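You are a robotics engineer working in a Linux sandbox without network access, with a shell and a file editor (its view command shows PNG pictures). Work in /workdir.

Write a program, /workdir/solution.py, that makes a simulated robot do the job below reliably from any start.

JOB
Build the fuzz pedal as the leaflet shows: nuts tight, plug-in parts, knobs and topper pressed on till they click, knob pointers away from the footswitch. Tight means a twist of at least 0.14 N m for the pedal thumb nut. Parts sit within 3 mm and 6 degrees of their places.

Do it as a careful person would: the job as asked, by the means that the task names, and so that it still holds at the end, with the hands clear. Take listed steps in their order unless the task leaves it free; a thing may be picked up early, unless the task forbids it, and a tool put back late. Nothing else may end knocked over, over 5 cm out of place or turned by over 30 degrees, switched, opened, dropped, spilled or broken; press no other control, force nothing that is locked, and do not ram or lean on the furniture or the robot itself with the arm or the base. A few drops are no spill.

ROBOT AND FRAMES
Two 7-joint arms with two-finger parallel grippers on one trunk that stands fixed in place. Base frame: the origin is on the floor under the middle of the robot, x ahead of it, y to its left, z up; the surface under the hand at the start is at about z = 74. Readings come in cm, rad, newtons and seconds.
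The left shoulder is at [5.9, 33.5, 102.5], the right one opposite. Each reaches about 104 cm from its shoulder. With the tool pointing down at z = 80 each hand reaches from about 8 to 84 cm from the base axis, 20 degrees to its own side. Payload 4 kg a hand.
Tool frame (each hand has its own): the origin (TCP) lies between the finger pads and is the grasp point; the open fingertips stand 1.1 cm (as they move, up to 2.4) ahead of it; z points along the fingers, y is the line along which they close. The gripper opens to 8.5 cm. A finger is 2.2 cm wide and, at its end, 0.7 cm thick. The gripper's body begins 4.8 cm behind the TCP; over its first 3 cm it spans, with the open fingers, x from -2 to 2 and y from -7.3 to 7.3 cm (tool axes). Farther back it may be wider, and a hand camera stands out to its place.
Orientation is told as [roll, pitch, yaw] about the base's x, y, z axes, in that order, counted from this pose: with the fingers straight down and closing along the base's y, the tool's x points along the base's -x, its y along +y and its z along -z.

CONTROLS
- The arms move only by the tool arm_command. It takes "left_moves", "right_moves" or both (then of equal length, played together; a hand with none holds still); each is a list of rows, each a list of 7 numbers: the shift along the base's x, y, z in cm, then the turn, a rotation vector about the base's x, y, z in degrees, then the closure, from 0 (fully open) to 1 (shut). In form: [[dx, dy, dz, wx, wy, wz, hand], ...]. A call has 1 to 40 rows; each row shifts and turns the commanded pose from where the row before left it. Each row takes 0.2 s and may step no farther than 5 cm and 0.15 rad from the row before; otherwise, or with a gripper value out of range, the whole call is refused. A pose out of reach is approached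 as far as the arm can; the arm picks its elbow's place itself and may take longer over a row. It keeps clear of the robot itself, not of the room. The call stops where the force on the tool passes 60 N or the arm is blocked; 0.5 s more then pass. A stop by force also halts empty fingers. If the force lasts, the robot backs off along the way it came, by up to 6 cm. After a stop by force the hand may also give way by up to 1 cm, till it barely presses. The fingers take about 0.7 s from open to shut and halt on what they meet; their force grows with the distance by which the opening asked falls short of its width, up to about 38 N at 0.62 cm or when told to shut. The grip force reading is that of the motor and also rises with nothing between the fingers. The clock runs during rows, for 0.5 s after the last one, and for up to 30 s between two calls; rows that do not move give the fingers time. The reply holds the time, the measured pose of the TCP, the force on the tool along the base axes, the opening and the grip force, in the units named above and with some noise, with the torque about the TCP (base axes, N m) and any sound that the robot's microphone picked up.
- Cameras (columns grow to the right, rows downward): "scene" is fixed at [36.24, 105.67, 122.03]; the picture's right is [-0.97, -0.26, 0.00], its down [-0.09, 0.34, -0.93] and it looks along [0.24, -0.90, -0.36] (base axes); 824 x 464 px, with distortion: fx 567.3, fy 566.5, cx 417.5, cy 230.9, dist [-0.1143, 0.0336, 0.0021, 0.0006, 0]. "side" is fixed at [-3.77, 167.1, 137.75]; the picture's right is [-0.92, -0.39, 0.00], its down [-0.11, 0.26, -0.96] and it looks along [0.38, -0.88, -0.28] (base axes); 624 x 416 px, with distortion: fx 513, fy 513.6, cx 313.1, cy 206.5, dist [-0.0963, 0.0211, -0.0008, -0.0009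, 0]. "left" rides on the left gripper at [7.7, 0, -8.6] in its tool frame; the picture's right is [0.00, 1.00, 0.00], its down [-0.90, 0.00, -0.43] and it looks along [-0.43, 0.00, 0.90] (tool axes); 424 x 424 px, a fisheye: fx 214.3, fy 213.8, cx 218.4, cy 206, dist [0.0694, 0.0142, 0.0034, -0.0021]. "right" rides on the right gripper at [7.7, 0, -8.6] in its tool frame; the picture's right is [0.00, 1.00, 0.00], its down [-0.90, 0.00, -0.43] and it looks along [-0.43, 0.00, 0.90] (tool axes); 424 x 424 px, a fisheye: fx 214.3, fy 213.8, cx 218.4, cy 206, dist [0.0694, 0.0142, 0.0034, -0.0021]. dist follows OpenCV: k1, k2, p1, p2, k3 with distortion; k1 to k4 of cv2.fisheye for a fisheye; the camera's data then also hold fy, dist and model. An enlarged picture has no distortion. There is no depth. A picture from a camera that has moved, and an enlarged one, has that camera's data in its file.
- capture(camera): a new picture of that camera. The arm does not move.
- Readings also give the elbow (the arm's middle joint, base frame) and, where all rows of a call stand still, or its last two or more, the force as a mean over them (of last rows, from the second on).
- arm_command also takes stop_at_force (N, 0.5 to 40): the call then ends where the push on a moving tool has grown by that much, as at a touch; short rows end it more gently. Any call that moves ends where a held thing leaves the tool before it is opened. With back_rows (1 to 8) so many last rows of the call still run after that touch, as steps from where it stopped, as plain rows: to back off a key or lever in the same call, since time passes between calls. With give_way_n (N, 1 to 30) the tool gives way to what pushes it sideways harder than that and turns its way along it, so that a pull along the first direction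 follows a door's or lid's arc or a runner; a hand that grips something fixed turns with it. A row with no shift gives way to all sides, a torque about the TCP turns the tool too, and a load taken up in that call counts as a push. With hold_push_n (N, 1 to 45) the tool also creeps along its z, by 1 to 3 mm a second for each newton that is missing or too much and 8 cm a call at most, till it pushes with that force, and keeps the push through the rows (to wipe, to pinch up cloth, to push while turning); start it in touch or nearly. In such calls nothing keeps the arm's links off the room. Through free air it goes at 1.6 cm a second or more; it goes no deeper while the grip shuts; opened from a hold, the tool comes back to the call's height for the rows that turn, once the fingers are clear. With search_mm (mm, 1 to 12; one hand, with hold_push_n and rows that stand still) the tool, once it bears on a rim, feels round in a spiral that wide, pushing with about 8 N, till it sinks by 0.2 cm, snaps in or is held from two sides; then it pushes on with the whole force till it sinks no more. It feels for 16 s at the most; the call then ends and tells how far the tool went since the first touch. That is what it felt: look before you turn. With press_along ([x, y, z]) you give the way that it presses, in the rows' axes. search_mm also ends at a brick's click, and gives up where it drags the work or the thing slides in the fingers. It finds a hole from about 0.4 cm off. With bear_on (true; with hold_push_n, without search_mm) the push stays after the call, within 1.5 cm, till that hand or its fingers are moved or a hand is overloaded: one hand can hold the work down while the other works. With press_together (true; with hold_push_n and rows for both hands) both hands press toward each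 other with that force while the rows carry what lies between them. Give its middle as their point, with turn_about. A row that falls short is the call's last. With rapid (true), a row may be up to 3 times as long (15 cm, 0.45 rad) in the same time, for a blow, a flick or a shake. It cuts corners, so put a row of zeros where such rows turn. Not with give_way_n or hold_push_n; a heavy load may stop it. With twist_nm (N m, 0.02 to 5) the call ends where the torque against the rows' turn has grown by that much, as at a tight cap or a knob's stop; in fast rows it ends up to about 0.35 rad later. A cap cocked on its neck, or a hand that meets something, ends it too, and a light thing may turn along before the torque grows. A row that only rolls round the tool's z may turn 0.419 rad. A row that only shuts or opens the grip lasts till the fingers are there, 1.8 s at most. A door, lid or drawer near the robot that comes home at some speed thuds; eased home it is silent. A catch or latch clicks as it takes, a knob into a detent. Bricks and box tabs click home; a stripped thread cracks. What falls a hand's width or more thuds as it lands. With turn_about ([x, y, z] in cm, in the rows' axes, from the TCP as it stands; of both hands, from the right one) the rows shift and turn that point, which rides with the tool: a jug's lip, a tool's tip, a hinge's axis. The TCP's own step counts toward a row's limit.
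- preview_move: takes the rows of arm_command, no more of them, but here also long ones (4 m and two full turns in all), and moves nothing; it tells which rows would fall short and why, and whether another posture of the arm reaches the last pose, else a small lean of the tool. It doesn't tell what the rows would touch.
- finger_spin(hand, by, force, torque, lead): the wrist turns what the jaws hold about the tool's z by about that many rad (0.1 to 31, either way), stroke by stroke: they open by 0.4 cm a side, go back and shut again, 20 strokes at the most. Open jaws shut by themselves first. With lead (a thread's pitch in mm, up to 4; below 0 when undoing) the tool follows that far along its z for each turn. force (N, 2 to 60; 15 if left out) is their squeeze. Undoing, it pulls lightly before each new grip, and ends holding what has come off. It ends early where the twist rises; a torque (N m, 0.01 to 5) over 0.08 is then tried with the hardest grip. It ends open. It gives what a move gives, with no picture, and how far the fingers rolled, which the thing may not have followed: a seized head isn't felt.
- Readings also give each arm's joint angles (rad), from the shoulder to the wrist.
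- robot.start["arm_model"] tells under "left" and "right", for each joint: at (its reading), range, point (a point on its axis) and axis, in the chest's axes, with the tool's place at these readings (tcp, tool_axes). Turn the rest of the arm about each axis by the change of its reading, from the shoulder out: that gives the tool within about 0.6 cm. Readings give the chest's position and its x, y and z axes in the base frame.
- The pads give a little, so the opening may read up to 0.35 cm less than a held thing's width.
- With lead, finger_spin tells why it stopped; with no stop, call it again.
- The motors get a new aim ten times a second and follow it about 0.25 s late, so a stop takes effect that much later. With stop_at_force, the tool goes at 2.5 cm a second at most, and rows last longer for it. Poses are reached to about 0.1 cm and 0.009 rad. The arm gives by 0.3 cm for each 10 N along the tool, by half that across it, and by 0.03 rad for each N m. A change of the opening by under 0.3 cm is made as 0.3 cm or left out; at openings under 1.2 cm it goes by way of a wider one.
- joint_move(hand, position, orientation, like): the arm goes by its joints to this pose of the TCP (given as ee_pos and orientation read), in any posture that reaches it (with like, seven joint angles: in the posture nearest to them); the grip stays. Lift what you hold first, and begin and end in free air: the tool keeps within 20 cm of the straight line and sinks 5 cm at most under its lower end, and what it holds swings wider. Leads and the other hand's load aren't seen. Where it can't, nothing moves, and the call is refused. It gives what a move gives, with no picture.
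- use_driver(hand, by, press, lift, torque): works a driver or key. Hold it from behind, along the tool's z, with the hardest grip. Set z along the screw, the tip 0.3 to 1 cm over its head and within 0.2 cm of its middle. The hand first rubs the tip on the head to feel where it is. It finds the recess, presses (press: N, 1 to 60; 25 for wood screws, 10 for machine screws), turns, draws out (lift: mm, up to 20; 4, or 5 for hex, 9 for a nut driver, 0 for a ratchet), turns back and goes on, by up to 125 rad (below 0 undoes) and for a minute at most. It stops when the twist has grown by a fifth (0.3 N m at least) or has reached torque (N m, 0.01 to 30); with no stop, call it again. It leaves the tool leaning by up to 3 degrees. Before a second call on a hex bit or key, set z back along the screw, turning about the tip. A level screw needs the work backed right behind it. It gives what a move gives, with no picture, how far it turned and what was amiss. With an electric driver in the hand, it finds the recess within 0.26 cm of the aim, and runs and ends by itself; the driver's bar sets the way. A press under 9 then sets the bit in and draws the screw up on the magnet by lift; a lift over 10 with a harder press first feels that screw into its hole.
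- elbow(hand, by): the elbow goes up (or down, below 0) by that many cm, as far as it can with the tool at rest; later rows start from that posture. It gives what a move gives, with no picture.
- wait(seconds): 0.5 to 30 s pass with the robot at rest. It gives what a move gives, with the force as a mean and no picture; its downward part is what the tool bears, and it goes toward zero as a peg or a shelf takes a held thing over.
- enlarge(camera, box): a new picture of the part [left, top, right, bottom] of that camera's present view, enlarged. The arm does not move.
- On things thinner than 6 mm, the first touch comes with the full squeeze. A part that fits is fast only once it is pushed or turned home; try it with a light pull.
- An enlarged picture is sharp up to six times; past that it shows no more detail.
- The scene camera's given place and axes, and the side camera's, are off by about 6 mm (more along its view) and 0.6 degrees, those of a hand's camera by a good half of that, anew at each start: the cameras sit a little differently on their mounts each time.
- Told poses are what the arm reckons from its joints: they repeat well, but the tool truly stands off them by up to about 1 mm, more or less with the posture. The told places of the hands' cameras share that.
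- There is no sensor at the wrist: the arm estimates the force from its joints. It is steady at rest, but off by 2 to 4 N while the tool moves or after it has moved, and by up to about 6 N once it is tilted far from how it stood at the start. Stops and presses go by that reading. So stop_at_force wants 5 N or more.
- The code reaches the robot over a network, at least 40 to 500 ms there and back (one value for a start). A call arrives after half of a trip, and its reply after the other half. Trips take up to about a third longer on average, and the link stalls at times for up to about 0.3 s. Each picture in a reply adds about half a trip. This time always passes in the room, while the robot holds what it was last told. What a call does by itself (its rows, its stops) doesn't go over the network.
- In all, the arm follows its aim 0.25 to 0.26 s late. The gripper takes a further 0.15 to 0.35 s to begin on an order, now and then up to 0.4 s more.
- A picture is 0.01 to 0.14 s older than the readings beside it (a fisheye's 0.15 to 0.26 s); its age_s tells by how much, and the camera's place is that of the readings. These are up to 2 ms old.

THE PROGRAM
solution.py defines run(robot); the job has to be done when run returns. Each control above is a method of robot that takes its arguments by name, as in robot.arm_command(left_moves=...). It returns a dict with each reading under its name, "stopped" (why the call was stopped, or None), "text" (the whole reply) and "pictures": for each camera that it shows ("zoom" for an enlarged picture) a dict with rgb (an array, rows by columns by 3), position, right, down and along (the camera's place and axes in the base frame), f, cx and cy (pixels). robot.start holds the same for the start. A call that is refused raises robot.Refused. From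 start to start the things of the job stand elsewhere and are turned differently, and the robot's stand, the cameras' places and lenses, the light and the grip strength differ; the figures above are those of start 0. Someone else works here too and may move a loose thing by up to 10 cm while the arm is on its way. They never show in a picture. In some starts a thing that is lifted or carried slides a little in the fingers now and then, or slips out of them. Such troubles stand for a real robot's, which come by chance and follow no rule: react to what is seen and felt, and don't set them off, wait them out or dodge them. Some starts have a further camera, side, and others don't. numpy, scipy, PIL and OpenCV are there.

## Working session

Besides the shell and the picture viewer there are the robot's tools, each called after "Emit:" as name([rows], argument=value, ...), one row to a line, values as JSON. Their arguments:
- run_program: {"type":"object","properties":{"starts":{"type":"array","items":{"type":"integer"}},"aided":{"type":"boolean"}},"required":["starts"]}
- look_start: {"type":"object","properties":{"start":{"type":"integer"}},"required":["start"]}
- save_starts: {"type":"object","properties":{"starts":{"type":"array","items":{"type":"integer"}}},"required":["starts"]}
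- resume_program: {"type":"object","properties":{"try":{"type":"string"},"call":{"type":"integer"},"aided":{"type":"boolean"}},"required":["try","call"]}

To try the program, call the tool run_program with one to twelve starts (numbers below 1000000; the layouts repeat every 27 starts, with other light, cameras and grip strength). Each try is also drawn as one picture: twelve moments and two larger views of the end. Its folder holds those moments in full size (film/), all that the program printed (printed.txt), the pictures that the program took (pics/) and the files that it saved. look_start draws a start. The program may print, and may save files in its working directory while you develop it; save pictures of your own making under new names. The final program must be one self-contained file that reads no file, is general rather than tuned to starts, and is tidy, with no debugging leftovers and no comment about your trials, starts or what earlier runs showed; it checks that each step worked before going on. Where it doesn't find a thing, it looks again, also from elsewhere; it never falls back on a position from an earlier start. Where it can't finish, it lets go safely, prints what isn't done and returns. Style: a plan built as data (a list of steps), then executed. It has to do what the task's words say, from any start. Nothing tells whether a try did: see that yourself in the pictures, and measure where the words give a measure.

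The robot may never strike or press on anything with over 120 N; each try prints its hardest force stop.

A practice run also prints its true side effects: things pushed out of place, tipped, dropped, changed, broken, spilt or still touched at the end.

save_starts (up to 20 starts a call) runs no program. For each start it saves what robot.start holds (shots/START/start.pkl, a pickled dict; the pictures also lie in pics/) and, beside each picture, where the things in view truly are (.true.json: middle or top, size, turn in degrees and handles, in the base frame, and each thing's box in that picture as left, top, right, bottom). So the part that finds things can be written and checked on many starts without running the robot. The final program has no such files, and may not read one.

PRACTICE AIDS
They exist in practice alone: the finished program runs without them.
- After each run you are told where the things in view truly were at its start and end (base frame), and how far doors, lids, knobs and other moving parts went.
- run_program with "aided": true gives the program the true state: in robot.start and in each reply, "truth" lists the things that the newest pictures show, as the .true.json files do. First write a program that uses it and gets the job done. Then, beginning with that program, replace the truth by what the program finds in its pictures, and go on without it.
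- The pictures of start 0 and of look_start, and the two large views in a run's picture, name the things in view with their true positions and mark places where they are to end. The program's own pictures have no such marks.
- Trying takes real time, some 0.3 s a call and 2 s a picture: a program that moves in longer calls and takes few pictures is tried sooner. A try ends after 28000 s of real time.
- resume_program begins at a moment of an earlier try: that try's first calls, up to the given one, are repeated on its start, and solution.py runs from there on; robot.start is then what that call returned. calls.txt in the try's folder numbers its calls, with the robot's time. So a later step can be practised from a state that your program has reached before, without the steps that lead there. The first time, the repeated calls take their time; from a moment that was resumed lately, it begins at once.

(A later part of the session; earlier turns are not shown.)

View /workdir/runs/015_start0/film.png

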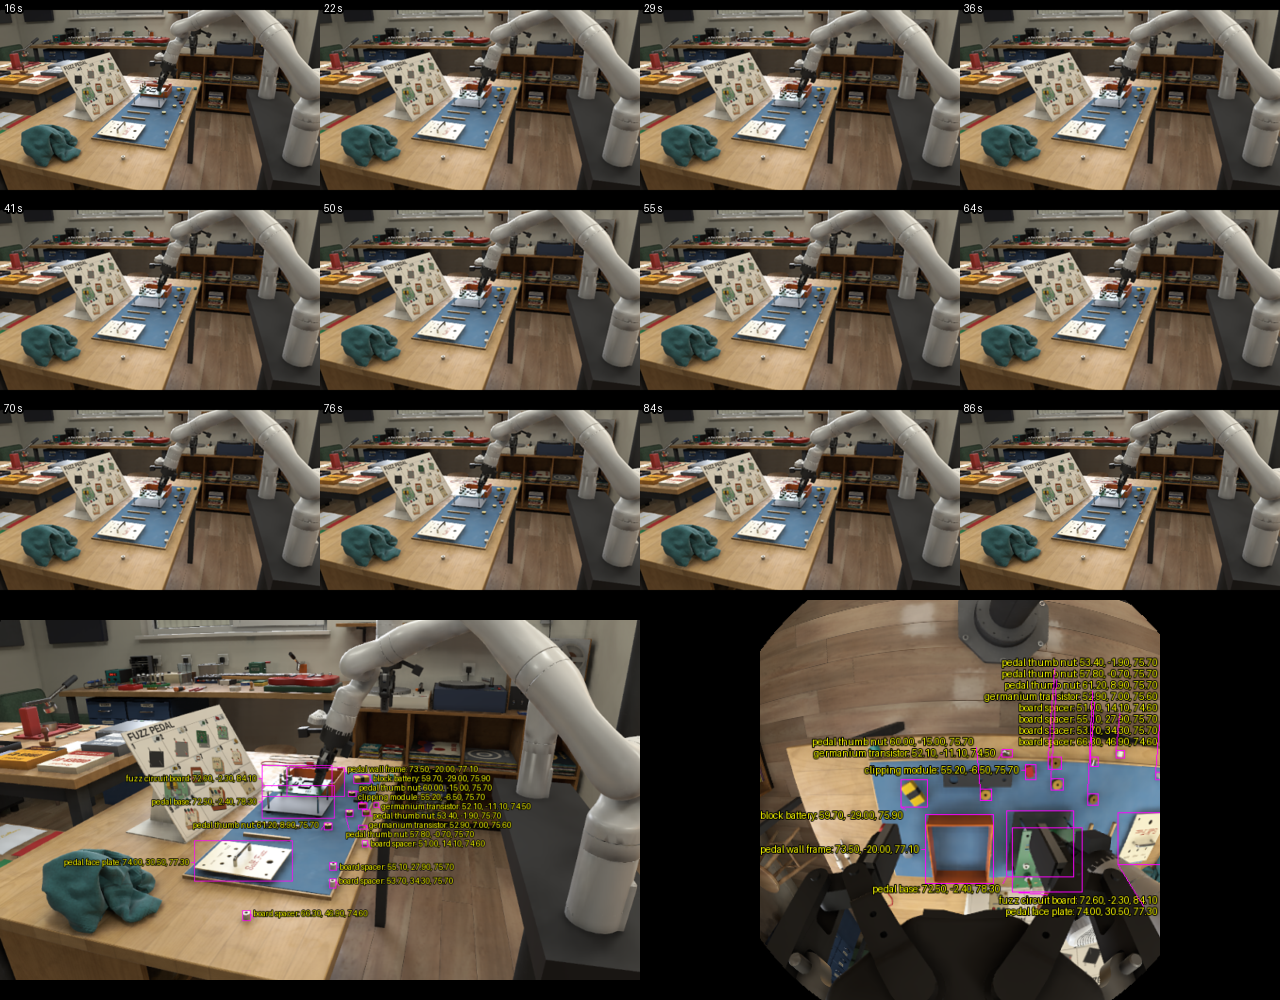

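```bash
cd /workdir && ls && wc -l src/*.py *.py
```

```text
build.py
d1.py
dv.py
e1.py
e2.py
e3.py
e4.py
e5.py
explib.py
g.py
kin.py
lib.py
m1.py
m2.py
m3.py
m4.py
m5.py
mk.py
mx.py
pics
rec.py
rect.py
ref.pkl
runs
shots
solution.py
src
start0
t1.py
t10.py
t11.py
t12.py
t2.py
t3.py
t4.py
t5.py
t6.py
t7.py
t8.py
t9.py
tile.py
truth.py
    92 src/p00_head.py
   129 src/p10_shapes.py
    32 src/p15_models.py
   126 src/p20_fit.py
   201 src/p30_hands.py
    11 build.py
    47 d1.py
    40 dv.py
     7 e1.py
    14 e2.py
    21 e3.py
    24 e4.py
    14 e5.py
    54 explib.py
    19 g.py
    39 kin.py
   580 lib.py
    27 m1.py
    19 m2.py
     9 m3.py
    16 m4.py
    13 m5.py
     2 mk.py
    27 mx.py
    27 rec.py
    19 rect.py
   656 solution.py
    12 t1.py
    11 t10.py
    40 t11.py
    42 t12.py
    43 t2.py
    36 t3.py
    16 t4.py
    27 t5.py
    25 t6.py
    27 t7.py
    14 t8.py
    12 t9.py
    13 tile.py
    12 truth.py
  2595 total
```

```bash
cd /workdir && cat src/p00_head.py src/p10_shapes.py src/p15_models.py src/p20_fit.py
```

```text
"""Builds the fuzz pedal of the leaflet with two arms and their hand cameras.

Lengths are in cm and angles in rad. A pose is a 4 x 4 matrix. A part's own z points up as it
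sits in the pedal; the pedal's own x points from the footswitch to the knobs.
"""
import itertools
from dataclasses import dataclass, field

import cv2
import numpy as np
from scipy import ndimage
from scipy.spatial.transform import Rotation

X, Y, Z = np.eye(3)
DEG = np.pi / 180


# ---------------------------------------------------------------------------- poses

def unit(v):
    v = np.asarray(v, float)
    return v / np.maximum(np.linalg.norm(v, axis=-1, keepdims=True), 1e-9)


def rot(vector):
    return cv2.Rodrigues(np.asarray(vector, float))[0]


def rotvec(matrix):
    return Rotation.from_matrix(matrix[:3, :3]).as_rotvec()


def pose(position=(0, 0, 0), axes=None):
    out = np.eye(4)
    out[:3, 3] = position
    if axes is not None:
        out[:3, :3] = axes
    return out


def inv(T):
    return pose(-T[:3, :3].T @ T[:3, 3], T[:3, :3].T)


def at(T, points):
    return np.asarray(points, float) @ T[:3, :3].T + T[:3, 3]


def shifted(T, shift):
    return pose(T[:3, 3] + shift, T[:3, :3])


def turned(T, vector, about):
    R = rot(vector)
    return pose(about + R @ (T[:3, 3] - about), R @ T[:3, :3])


def angle(a, b):
    return float(np.arccos(np.clip(unit(a) @ unit(b), -1, 1)))


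def turn_between(a, b):
    """The shortest turn that takes direction a to direction b, as a rotation vector."""
    axis = np.cross(a, b)
    if np.linalg.norm(axis) < 1e-8:
        axis = np.cross(a, X if abs(unit(a)[0]) < 0.9 else Y)
    return unit(axis) * angle(a, b)


def heading(yaw):
    return np.array([np.cos(yaw), np.sin(yaw), 0.0])


def yaw_of(v):
    return float(np.arctan2(v[1], v[0]))


def wrap(a):
    return (a + np.pi) % (2 * np.pi) - np.pi


def flat(v):
    return np.array([v[0], v[1], 0.0])


def level(T):
    return pose(T[:3, 3], rot(turn_between(T[:3, 2], Z)) @ T[:3, :3])


def gap(a, b):
    return float(np.linalg.norm(a[:3, 3] - b[:3, 3]))


# ---------------------------------------------------------------------------- shapes

class Ring:
    """A circle on a face that looks up (side 1) or down (side -1)."""

    def __init__(self, radius, z, xy=(0, 0), side=1):
        self.radius, self.middle, self.side = radius, np.array([*xy, z], float), side

    def edges(self, eye, step):
        if (eye[2] - self.middle[2]) * self.side < 0.1 * np.linalg.norm(eye - self.middle):
            return []
        out, along = circle(self.radius, step)
        return [(self.middle + self.radius * out, along)]


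class Stroke:
    """A straight line on a face with the given normal, or seen from all sides."""

    def __init__(self, a, b, normal=None):
        self.a, self.b, self.normal = np.array(a, float), np.array(b, float), normal

    def edges(self, eye, step):
        if self.normal is not None and unit(eye - self.a) @ self.normal < 0.1:
            return []
        return [line(self.a, self.b, step)]


class Cone:
    """An upright cylinder or blunt cone; rims tells which of (lower, upper) rim make an edge."""

    def __init__(self, radius, z0, z1, xy=(0, 0), top=None, rims=(True, True), sides=True):
        self.radii = (radius, radius if top is None else top)
        self.z, self.xy, self.rims, self.sides = (z0, z1), np.array([*xy, 0.0]), rims, sides

    def edges(self, eye, step):
        rel = eye - self.xy
        slope = (self.radii[0] - self.radii[1]) / (self.z[1] - self.z[0])
        reach = self.radii[0] - slope * (rel[2] - self.z[0])
        found = []
        for radius, z, side, wanted in zip(self.radii, self.z, (-1, 1), self.rims):
            if wanted:
                out, along = circle(radius, step)
                seen = (out @ rel > reach) | ((rel[2] - z) * side > 0)
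                found.append((self.xy + radius * out[seen] + z * Z, along[seen]))
        if self.sides and np.hypot(*rel[:2]) > abs(reach):
            for sign in (-1, 1):
                out = heading(yaw_of(rel) + sign * np.arccos(reach / np.hypot(*rel[:2])))
                found.append(line(*(self.xy + r * out + z * Z for r, z in zip(self.radii, self.z)), step))
        return found

    def hides(self, points, eye, grow):
        p, d = points - self.xy, eye - points
        radius = (max(self.radii) if grow > 0 else min(self.radii)) + grow
        a = np.maximum((d[:, :2] ** 2).sum(1), 1e-9)
        mid = -(p[:, :2] * d[:, :2]).sum(1) / a
        square = mid ** 2 - ((p[:, :2] ** 2).sum(1) - radius ** 2) / a
        half = np.sqrt(np.maximum(square, 0))
        t = (np.array([[self.z[0] - grow], [self.z[1] + grow]]) - p[:, 2]) / (d[:, 2] + 1e-9)
        return np.maximum(np.maximum(mid - half, t.min(0)), 0) < np.minimum(np.minimum(mid + half, t.max(0)), 1)

    def skin(self, step):
        rows = []
        for s in np.linspace(0, 1, int((self.z[1] - self.z[0]) / step) + 2):
            radius = self.radii[0] + s * (self.radii[1] - self.radii[0])
            rows.append(self.xy + radius * circle(radius, step)[0] + (self.z[0] + s * (self.z[1] - self.z[0])) * Z)
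        return np.concatenate(rows + [[self.xy + z * Z for z in self.z]])


class Box:
    """A block along the axes; skip names the faces (axis, end) whose edges are not looked for."""

    def __init__(self, xs, ys, zs, skip=()):
        self.ends = np.sort(np.array([xs, ys, zs], float), axis=1).T
        self.skip = skip

    def edges(self, eye, step):
        facing = [eye < self.ends[0], eye > self.ends[1]]
        found = []
        for (i, j), a, b in itertools.product([(0, 1), (0, 2), (1, 2)], (0, 1), (0, 1)):
            if (facing[a][i] or facing[b][j]) and (i, a) not in self.skip and (j, b) not in self.skip:
                ends = self.ends.copy()
                ends[:, i], ends[:, j] = self.ends[a, i], self.ends[b, j]
                found.append(line(*ends, step))
        return found

    def hides(self, points, eye, grow):
        t = ((self.ends + [[-grow], [grow]])[:, None] - points) / (eye - points + 1e-9)
        return np.maximum(t.min(0).max(1), 0) < np.minimum(t.max(0).min(1), 1)

    def skin(self, step):
        grids = [np.linspace(a, b, int((b - a) / step) + 2) for a, b in self.ends.T]
        points = np.stack(np.meshgrid(*grids), -1).reshape(-1, 3)
        return points[np.isclose(points[:, None], self.ends).any((1, 2))]


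def circle(radius, step):
    a = np.linspace(0, 2 * np.pi, max(10, int(2 * np.pi * radius / step)), endpoint=False)
    return np.stack([np.cos(a), np.sin(a), 0 * a], 1), np.stack([-np.sin(a), np.cos(a), 0 * a], 1)


def line(a, b, step):
    length = np.linalg.norm(b - a)
    count = max(1, int(length / max(step, np.sqrt(length * step) / 4)))
    s = (np.arange(count) + 0.5) / count
    return a + s[:, None] * (b - a), np.tile((b - a) / length, (count, 1))


class Shape:
    """Solids that have edges and hide things, marks that only have edges, and plain bulk."""

    def __init__(self, solids=(), marks=(), bulk=(), step=0.1):
        self.drawn, self.solid, self.step = [*solids, *marks], [*solids, *bulk], step
        self.skin = np.concatenate([s.skin(0.35) for s in self.solid]) if self.solid else np.zeros((0, 3))

    def hides(self, points, eye, grow):
        hidden = np.zeros(len(points), bool)
        for solid in self.solid:
            hidden |= solid.hides(points, eye, grow)
        return hidden

    def edges(self, eye, coarse=1):
        found = [e for item in self.drawn for e in item.edges(eye, self.step * coarse)]
        if not found:
            return np.zeros((0, 3)), np.zeros((0, 3))
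        points, along = (np.concatenate(column) for column in zip(*found))
        seen = ~self.hides(points, eye, -0.015)
        return points[seen], along[seen]


# ---------------------------------------------------------------------------- the gripper

PAD_HALF = 1.1
FULL_OPENING = 8.53


def tip_of(opening):
    """How far the fingertips stand ahead of the TCP; they swing on links 5.75 cm long."""
    return float(np.sqrt(5.75 ** 2 - (opening / 2 - 0.57) ** 2) - 3.3)


def gripper_boxes(opening):
    tip, inner = tip_of(opening), opening / 2
    boxes = [Box((-2, 2), (-4.2, 4.2), (-4.8, -10)), Box((-3.8, 3.8), (-3.8, 3.8), (-9.8, -20)),
             Box((-5.6, -3), (-1.7, 1.7), (-8, -12.2)), Box((6, 8.8), (-1.4, 1.4), (-8.4, -12)),
             Box((3, 9.8), (-1.4, 1.4), (-9.6, -13)), Box((0, 7.7), (-4.6, 4.6), (-13.8, -17)),
             Box((-4.8, 4.8), (-4.8, 4.8), (-20, -36))]
    for s in (-1, 1):
        boxes += [Box((-PAD_HALF, PAD_HALF), (s * inner, s * (inner + 0.68)), (tip, tip - 3.8)),
                  Box((-0.85, 0.85), (s * (inner + 0.6), s * (inner + 1.35)), (tip - 0.65, tip - 3.8)),
                  Box((-1.4, 1.4), (s * (inner + 0.1), s * (inner + 2.2)), (tip - 3.7, tip - 5)),
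                  Box((-1.7, 1.7), (s * (inner + 0.1), s * (inner + 3.5)), (tip - 4.4, tip - 6.5)),
                  Box((-2, 2), (s * min(inner + 0.05, 1.5), s * (6.4 + opening / 8)), (tip - 6, -10))]
    return boxes


def gripper_shape(opening):
    shape = Shape()
    shape.solid = gripper_boxes(opening)[7:] + gripper_boxes(opening)[:1]
    return shape


# ---------------------------------------------------------------------------- fitting shapes to pictures

class View:
    """An enlarged picture of a hand camera, with the poses of the camera and the tool."""

    def __init__(self, picture, camera, tool, opening):
        self.rgb, self.camera, self.tool, self.opening = picture["rgb"], camera, tool, opening
        self.f, self.centre = picture["f"], np.array([picture["cx"], picture["cy"]])
        self.size = np.array(self.rgb.shape[1::-1])
        self.image = cv2.GaussianBlur(np.sqrt(self.rgb.astype(np.float32) + 8) * 20, (0, 0), 0.9)
        self.screens = [(gripper_shape(opening), tool)]

    @property
    def eye(self):
        return self.camera[:3, 3]

    def pixels(self, points):
        p = (points - self.eye) @ self.camera[:3, :3]
        return self.f * p[..., :2] / np.maximum(p[..., 2:], 0.1) + self.centre

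    def rays(self, pixels):
        p = (np.asarray(pixels, float) - self.centre) / self.f
        return unit(np.concatenate([p, np.ones_like(p[..., :1])], -1) @ self.camera[:3, :3].T)

    def on_level(self, pixels, z):
        d = self.rays(pixels)
        return self.eye + d * (z - self.eye[2]) / d[..., 2:]

    def sample(self, pixels, image=None):
        grid = np.asarray(pixels, np.float32).reshape(len(pixels), -1, 2)
        out = cv2.remap(self.image if image is None else image, grid, None, cv2.INTER_LINEAR,
                        borderMode=cv2.BORDER_REPLICATE)
        return out.reshape(*pixels.shape[:-1], -1)

    def shows(self, points, margin=4):
        uv = self.pixels(points)
        seen = ((uv > margin) & (uv < self.size - margin)).all(-1)
        for shape, T in self.screens:
            back = inv(T)
            seen &= ~shape.hides(at(back, points), at(back, self.eye), 0.04)
        return seen

    def outline(self, shape, T, coarse=1):
        """The shape's visible edge points: in space, in the picture, and their normals in the picture."""
        points, along = shape.edges(at(inv(T), self.eye), coarse)
        points, along = at(T, points), along @ T[:3, :3].T
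        uv = self.pixels(points)
        tangent = self.pixels(points + 0.01 * along) - uv
        seen = self.shows(points)
        return points[seen], uv[seen], unit(tangent[seen] @ [[0, 1], [-1, 0]])

    def find_edges(self, uv, normals, reach):
        """For each point, how far along its normal the likeliest edge lies, and its contrast."""
        steps = np.arange(-int(reach) - 2, int(reach) + 3.0)
        tangents = normals @ [[0, 1], [-1, 0]]
        strip = uv[:, None] + steps[:, None] * normals[:, None]
        profile = sum(self.sample(strip + s * tangents[:, None]) for s in (-1.5, 0, 1.5)) / 3
        slope = np.linalg.norm(profile[:, 2:] - profile[:, :-2], axis=2) / 2
        mid, before, after = slope[:, 1:-1], slope[:, :-2], slope[:, 2:]
        peak = (mid >= before) & (mid > after)
        worth = peak * mid / (mid + 2 * FAINT) * np.exp(-(steps[2:-2] / reach) ** 2)
        rows, best = np.arange(len(uv)), worth.argmax(1)
        m, b, a = mid[rows, best], before[rows, best], after[rows, best]
        offset = steps[2:-2][best] + np.clip((a - b) / (4 * m - 2 * a - 2 * b + 1e-6), -0.5, 0.5)
        return offset, m * peak[rows, best]

    def motion(self, points, normals):
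        """How many pixels each point goes along its normal for a shift by 1 cm along x, y and z."""
        p = (points - self.eye) @ self.camera[:3, :3]
        inward = -(normals * p[:, :2]).sum(1, keepdims=True) / p[:, 2:]
        return self.f / p[:, 2:] * np.concatenate([normals, inward], 1) @ self.camera[:3, :3].T


FAINT = 4.0


@dataclass
class Fit:
    pose: np.ndarray
    score: float
    points: int


def firmness(contrast):
    return contrast ** 2 / (contrast ** 2 + FAINT ** 2)


def match(view, shape, T, reach):
    """Edge matches of a shape in a view: points, their motion, their misses in pixels, their weights."""
    points, uv, normals = view.outline(shape, T)
    if not len(points):
        return points, points, np.zeros(0), np.zeros(0)
    miss, contrast = view.find_edges(uv, normals, reach)
    return points, view.motion(points, normals), miss, firmness(contrast)


def fit(views, shape, T, reach=0.2, slack=(1, 1, 1, 1, 1, 1), prior=None):
    """Moves the shape till its edges lie on the pictures' edges.

    reach is how far off (cm) it may be at first; slack is how far it may differ from the prior
    along and about x, y and z. A list of shapes gives one for each view.
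    """
    shapes = shape if isinstance(shape, list) else [shape] * len(views)
    prior = T if prior is None else prior
    scale = np.mean([v.f / np.linalg.norm(v.eye - T[:3, 3]) for v in views])
    stiffness = np.diag(16 / np.square(slack))
    for pixels in np.geomspace(max(reach * scale, 3), 2, 7):
        points, motion, miss, firm = map(np.concatenate, zip(*(match(*p, T, pixels) for p in zip(views, shapes))))
        J = np.concatenate([motion, np.cross(points - T[:3, 3], motion)], 1)
        off = np.concatenate([prior[:3, 3] - T[:3, 3], rotvec(prior[:3, :3] @ T[:3, :3].T)])
        step = np.zeros(6)
        for width in (0.6, 0.4, 0.3):
            weight = firm / (1 + ((miss - J @ step) / max(width * pixels, 0.8)) ** 2) ** 2
            H = J.T @ (J * weight[:, None]) + stiffness
            step = np.linalg.solve(H, J.T @ (weight * miss) + stiffness @ off)
        T = pose(T[:3, 3] + step[:3], rot(step[3:]) @ T[:3, :3])
    return Fit(T, *agreement(views, shapes, T))


def agreement(views, shapes, T):
    """The share of the visible edge points that lie on an edge, and how many are visible."""
    shapes = shapes if isinstance(shapes, list) else [shapes] * len(views)
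    _, _, miss, firm = map(np.concatenate, zip(*(match(*p, T, 3) for p in zip(views, shapes))))
    return float((firm * np.exp(-(miss / 1.8) ** 2)).sum() / max(len(miss), 1)), len(miss)
```

```bash
cd /workdir && cat src/p30_hands.py build.py rec.py mx.py dv.py
```

```text
# ---------------------------------------------------------------------------- arms and cameras

TOOL_DOWN = np.diag([-1.0, 1.0, -1.0])
MOUNT = pose([7.69, 0, -8.59], np.stack([Y, unit([-0.9027, 0, -0.4303]), unit([-0.4303, 0, 0.9027])], 1))
UPPER_ARM, FOREARM, WRIST_TO_TCP = 42.1, 31.4, 31.0
FULL_STRETCH = 72.6


class Trouble(Exception):
    """A step did not go as it should."""


class Rig:
    """The robot and its latest readings."""

    def __init__(self, robot):
        self.robot, self.readings = robot, dict(robot.start)
        self.hands = [Hand(self, "left"), Hand(self, "right")]
        self.carry_level = 88.0

    def call(self, control, **arguments):
        try:
            reply = getattr(self.robot, control)(**arguments)
        except self.robot.Refused as refusal:
            raise Trouble(f"{control} was refused: {refusal}") from None
        self.readings.update(reply)
        return reply


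class Hand:
    def __init__(self, rig, name):
        self.rig, self.name = rig, name
        self.side = 1 if name == "left" else -1
        self.shoulder = np.add(rig.readings["arm_model"][name]["point"][1], rig.readings["chest position"])
        self.lens = rig.readings["pictures"][name]
        self.mount, self.aim, self.closure = MOUNT, self.pose, 0.0
        self.home = pose(self.shoulder + [40, 12 * self.side, -2], tool_axes(0, 10 * DEG))

    def reading(self, what):
        return np.array(self.rig.readings[f"{self.name}_{what}"], float)

    @property
    def pose(self):
        return pose(self.reading("ee_pos"), Rotation.from_euler("xyz", self.reading("orientation")).as_matrix() @ TOOL_DOWN)

    @property
    def opening(self):
        return float(self.reading("opening"))

    # The arm, taken with its elbow up.

    def forearm(self, position, pointing):
        """The forearm's axes (up, across, along) and the distance from shoulder to wrist."""
        span = position - WRIST_TO_TCP * pointing - self.shoulder
        stretch, out = np.linalg.norm(span), unit(span)
        dip = np.arccos(np.clip((FOREARM ** 2 + stretch ** 2 - UPPER_ARM ** 2) / (2 * FOREARM * stretch), -1, 1))
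        up = unit(Z - out[2] * out)
        along, up = np.cos(dip) * out - np.sin(dip) * up, np.sin(dip) * out + np.cos(dip) * up
        return np.stack([up, np.cross(along, up), along], 1), stretch

    def untwisted(self, position, pointing):
        axes = self.forearm(position, pointing)[0]
        return rot(turn_between(axes[:, 2], pointing)) @ axes

    def twist(self, T):
        """The tool's roll against the forearm: 0 with the camera on top."""
        return yaw_of(self.untwisted(T[:3, 3], T[:3, 2]).T @ T[:3, 0])

    def strain(self, T):
        """How near a pose is to the ends of the arm's range: 0 when easy, infinite when beyond."""
        axes, stretch = self.forearm(T[:3, 3], T[:3, 2])
        up, across, along = T[:3, 2] @ axes
        bend, twist = np.arccos(np.clip(along, -1, 1)), self.twist(T)
        last_joint = twist + np.arctan(across / (-up + 1e-9)) * min(1, bend / 0.5)
        excess = np.array([(stretch - 69) / (FULL_STRETCH - 69), (38 - stretch) / 8, (bend - 1.7) / 0.25,
                           (max(abs(twist), abs(last_joint)) - 2.0) / 0.75])
        if excess.max() > 1:
            return np.inf
        return float((np.maximum(excess, 0) ** 2).sum() + max(0, 1 - bend / 0.3) * 0.5)

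    def sweep(self, start, end, twist):
        """Poses from start to end, one a row, that never roll the wrist past its stop."""
        swing, target = turn_between(start[:3, 2], end[:3, 2]), self.twist(end)

        def between(s):
            position = start[:3, 3] + s * (end[:3, 3] - start[:3, 3])
            axes = self.untwisted(position, rot(s * swing) @ start[:3, 2])
            return pose(position, axes @ rot((twist + s * (target - twist)) * Z))

        count = max(1, int(np.ceil(max(gap(start, end) / 4.5, np.linalg.norm(swing) / 0.14))))
        while True:
            poses = [start] + [between((k + 1) / count) for k in range(count)]
            worst = max(np.linalg.norm(rotvec(inv(a) @ b)) for a, b in zip(poses, poses[1:])) / 0.145
            if worst <= 1:
                return poses[1:]
            count = max(count + 1, int(count * worst))

    def present_twist(self):
        joints = self.reading("joint angles")
        felt = joints[4] + self.side * joints[6] if self.side > 0 else -joints[4] - joints[6]
        twist = self.twist(self.aim)
        return twist + 2 * np.pi * round((felt - twist) / (2 * np.pi))

    def overhead(self, T):
        """The pose at carrying height above T, drawn in toward the shoulder if the arm is too short."""
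        T = shifted(T, max(0.0, self.rig.carry_level - T[2, 3]) * Z)
        while self.forearm(T[:3, 3], T[:3, 2])[1] > FULL_STRETCH:
            T = shifted(T, 0.3 * unit(flat(self.shoulder + WRIST_TO_TCP * T[:3, 2] - T[:3, 3])))
        return T

    # Commands.

    def follow(self, poses, rest=0, **options):
        """Sends the tool through the poses and tells why it was stopped, if it was."""
        poses = list(poses) + [poses[-1] if poses else self.aim] * rest
        for first in range(0, len(poses), 40):
            rows, start = [], self.aim
            for before, T in zip([start] + poses[first:], poses[first:first + 40]):
                turn = rotvec(T[:3, :3] @ before[:3, :3].T) / DEG
                rows.append([*map(float, T[:3, 3] - before[:3, 3]), *map(float, turn), self.closure])
            reply = self.rig.call("arm_command", **{f"{self.name}_moves": rows}, **options)
            self.aim, stopped = T, reply["stopped"]
            if stopped and "row's line" in stopped or not stopped and "hold_push_n" in options:
                way = unit(options.get("press_along", T[:3, 3] - start[:3, 3]))
                self.aim = shifted(T, way * (way @ (self.pose[:3, 3] - T[:3, 3])))
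            elif stopped:
                self.aim = self.pose
            if gap(self.aim, self.pose) > 1.5 or np.linalg.norm(rotvec(inv(self.aim) @ self.pose)) > 0.1:
                self.aim = self.pose
            if stopped:
                return stopped
        return None

    def slide(self, T, step=2.5, rest=0, **options):
        """Goes straight to a pose nearby."""
        return self.follow(straight(self.aim, T, step), rest, **options)

    def travel(self, T, rest=2):
        """Goes up to carrying height, across and down to a pose, with the other hand out of the way."""
        for other in self.rig.hands:
            if other is not self and gap(other.aim, other.home) > 1:
                other.go_over(other.home)
        self.go_over(T, rest)

    def go_over(self, T, rest=0):
        start, end = self.overhead(self.aim), self.overhead(T)
        poses = self.sweep(start, end, self.present_twist())
        if gap(self.aim, start) > 0.1:
            poses = straight(self.aim, start, 3.5) + [start] + poses
        if gap(end, T) > 0.1:
            poses = poses + [end] + straight(end, T, 3)
        stopped = self.follow(poses, rest)
        if stopped:
            raise Trouble(f"the {self.name} hand was stopped on its way: {stopped}")

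    def viewpoint(self, target, eye):
        """A tool pose that has the camera at eye, or as near it as the arm gets, and shows the target."""
        azimuth = yaw_of(eye - self.shoulder)
        for back in np.arange(0, 40, 1.5):
            place = eye - back * heading(azimuth)
            for tilt in np.array([15, 20, 25, 30, 35, 40]) * DEG:
                axes = tool_axes(azimuth, tilt)
                T = pose(place - axes @ self.mount[:3, 3], axes)
                if self.strain(T) < 0.7 and angle(target - place, T[:3, 2]) < 46 * DEG:
                    return T
        raise Trouble(f"the {self.name} hand cannot look at {np.round(target, 1)}")

    def set_opening(self, width, now=True):
        self.closure = float(np.clip(1 - width / FULL_OPENING, 0, 1))
        if now:
            self.follow([self.aim])

    def look(self, points, margin=0.0):
        """An enlarged picture of the given places."""
        tool = self.pose
        camera = tool @ self.mount
        p = at(inv(camera), np.atleast_2d(points))
        p = np.concatenate([p + margin * d for d in (X, -X, Y, -Y)])
        off_axis = np.maximum(np.hypot(p[:, 0], p[:, 1]), 1e-6)
        theta = np.arctan2(off_axis, p[:, 2])
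        bent = theta * np.polyval([*self.lens["dist"][::-1], 1], theta ** 2)
        uv = p[:, :2] * (self.lens["f"] * bent / off_axis)[:, None] + [self.lens["cx"], self.lens["cy"]]
        size = len(self.lens["rgb"])
        half = np.clip(np.ptp(uv, axis=0).max() / 2, size / 12, size / 2.6)
        middle = np.clip((uv.min(0) + uv.max(0)) / 2, half, size - half)
        box = [round(float(v)) for v in (*(middle - half), *(middle + half))]
        picture = self.rig.call("enlarge", camera=self.name, box=box)["pictures"]["zoom"]
        return View(picture, camera, tool, self.opening)


def straight(start, end, step):
    shift, turn = end[:3, 3] - start[:3, 3], rotvec(end[:3, :3] @ start[:3, :3].T)
    count = max(1, int(np.ceil(max(np.linalg.norm(shift) / step, np.linalg.norm(turn) / 0.1))))
    return [pose(start[:3, 3] + s * shift, rot(s * turn) @ start[:3, :3]) for s in np.arange(1, count + 1) / count]


def tool_axes(azimuth, tilt):
    """The tool leaning by tilt, its fingers pointing along azimuth, the camera on top."""
    return rot((azimuth + np.pi) * Z) @ rot(tilt * Y) @ TOOL_DOWN

import glob,sys,os
def text(extra=None):
    t=''.join(open(f).read() for f in sorted(glob.glob('/workdir/src/p*.py')))
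    return t
if __name__=='__main__':
    t=text()
    open('/workdir/lib.py','w').write(t)
    if len(sys.argv)>1:
        for a in sys.argv[1:]:
            if a!='final': t+='\n\n'+open(a).read()
        open('/workdir/solution.py','w').write(t.rstrip()+'\n')
import pickle as _pickle, time as _time
class Rec:
    """dev only: logs every call, and every view"""
    def __init__(s,robot):
        s._r=robot;s.start=robot.start
        if 'arm_model' not in s.start or 'left' not in s.start.get('pictures',{}):
            base=_pickle.load(open(globals().get('BASE','/workdir/shots/0/start.pkl'),'rb'));s.start={**base,**robot.start,'pictures':base['pictures']}
        s.Refused=robot.Refused;s.n=0;s.f=open('log.pkl','wb');s.last=robot.start;s.truth={};s.t0=_time.time()
        s._put('start',{},robot.start)
    def _put(s,name,k,r):
        q={a:b for a,b in r.items() if a!='pictures'}
        _pickle.dump((s.n,name,k,q),s.f);s.f.flush()
        s.last=r
    def __getattr__(s,name):
        def f(**k):
            r=getattr(s._r,name)(**k);s.n+=1;s._put(name,k,r);return r
        return f
_views=open('views.pkl','wb')
_look=Hand.look
def _rlook(self,*a,**k):
    v=_look(self,*a,**k);r=self.rig.robot
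    v.n=r.n
    import sys as _s
    _pickle.dump(dict(n=r.n,hand=self.name,tag=globals().get('TAG') or _s._getframe(1).f_code.co_name,camera=v.camera,tool=v.tool,opening=v.opening,f=v.f,cx=v.centre[0],cy=v.centre[1],truth=r.last.get('truth'),jpg=cv2.imencode('.png',v.rgb)[1]),_views);_views.flush()
    return v
Hand.look=_rlook
np.set_printoptions(precision=3,suppress=True,linewidth=200)
TAG=''
def G(c,az,tilt,off=(0,0,0)):
    R=tool_axes(az*DEG,tilt*DEG);return pose(np.array(c,float)-R@np.array(off,float),R)
def go(h,T,rest=0):
    r=h.follow(h.sweep(h.aim,T,h.present_twist()),rest)
    if r:print('STOP',r)
def up(h,z):
    h.slide(shifted(h.aim,(z-h.aim[2,3])*Z),4)
def hop(h,T,z=90,rest=0):
    up(h,max(z,h.aim[2,3]));go(h,shifted(T,(max(z,T[2,3])-T[2,3])*Z));h.slide(T,4,rest)
def say(h,w,ref=None):
    r=h.rig.readings;p=h.pose
    snd=[l for l in r['text'].split('\n') if not l.startswith(('t:','left_','right_','chest','left joints','right joints'))]
    print(h.rig.robot.n,w,'t%.1f'%r['t'],'pos',p[:3,3]-(0 if ref is None else ref[:3,3]),'F',h.reading('force'),'M',h.reading('torque'),'w',h.opening,h.reading('gripper_force'),'|',' '.join(snd)[:330].replace('the force on the tool changed by as much as was asked; the commanded pose now lies on the row\'s line, as far along as the tool got','FORCE'))
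def snap(h,pts,m,tag):
    global TAG
    TAG=tag;return h.look(pts,m)
def tru(rig,*names):
    for t in rig.readings.get('truth') or []:
        if any(n in t['name'] for n in names):print('   T',t['name'],t['centre'],t['yaw'],t['tilt'])
FIXL=pose([-0.127,0.288,-0.328],rot(np.array([-0.045,-0.407,0.031])*DEG))
def wiggle(h,about,r=.1,yaw=.4,n=24,push=6,**k):
    b=h.aim;P=[]
    for i in range(1,n+1):
        e=min(1,i/3,(n-i)/3)
        P.append(shifted(turned(b,e*yaw*DEG*np.sin(i*.53)*Z,np.array(about,float)),e*r*np.array([np.sin(i*1.31),np.sin(i*.83),0])))
    return h.follow(P,hold_push_n=push,press_along=[0,0,-1],**k)
from lib import *
import pickle,glob
from tile import tile
np.set_printoptions(precision=3,suppress=True,linewidth=170)
def told(p):
    R=np.stack([p['right'],p['down'],p['along']],1);u,_,vt=np.linalg.svd(R)
    return pose(p['position'],u@vt)
NOM=pose([7.69,0,-8.59],np.stack([[0,1,0],unit([-.9027,0,-.4303]),unit([-.4303,0,.9027])],1))
def oldview(f,opening=8.53,fix=np.eye(4)):
    p=pickle.load(open(f,'rb'));c=told(p)
    return View(p,c@fix,c@inv(NOM),opening)
def draw(v,items,scale=2,crop=None,gamma=.8):
    im=cv2.resize((255*(v.rgb[...,::-1]/255.)**gamma).astype(np.uint8),None,fx=scale,fy=scale,interpolation=cv2.INTER_CUBIC)
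    allp=[]
    for k,(s,T) in enumerate(items):
        _,uv,_=v.outline(s,T)
        for u in (uv+.5)*scale-.5:
            cv2.circle(im,tuple(int(round(a*16)) for a in u),12,[(255,0,255),(0,255,255),(0,0,255),(255,255,0)][k%4],-1,cv2.LINE_AA,4);allp.append(u)
    if crop and allp:
        c=((np.min(allp,0)+np.max(allp,0))/2).astype(int)
        im=cv2.getRectSubPix(im,(crop,crop),(float(c[0]),float(c[1])))
    return im
def loadall(f):
    out=[]
    with open(f,'rb') as h:
        while True:
            try:out.append(pickle.load(h))
            except EOFError:return out
def run_dir(k):
    return sorted(glob.glob(f'/workdir/runs/{int(k):03d}_*'))[-1] if str(k).isdigit() else k
def views(d):
    out=[]
    for r in loadall(run_dir(d)+'/views.pkl'):
        r['rgb']=cv2.imdecode(r.pop('jpg'),1)
        v=View(r,r['camera'],r['tool'],r['opening']);v.n=r['n'];v.tag=r['tag'];v.hand=r['hand'];v.truth=r['truth'];out.append(v)
    return out
def log(d):return loadall(run_dir(d)+'/log.pkl')
def label(im,t):
    im=np.ascontiguousarray(im).copy();cv2.putText(im,str(t),(3,14),0,.5,(255,0,255),1);return im
def sheet(V,out='pics/a.png',cols=4,scale=1):tile([label(v.rgb[...,::-1],f'{v.n} {v.tag}') for v in V],out,cols,scale)
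```

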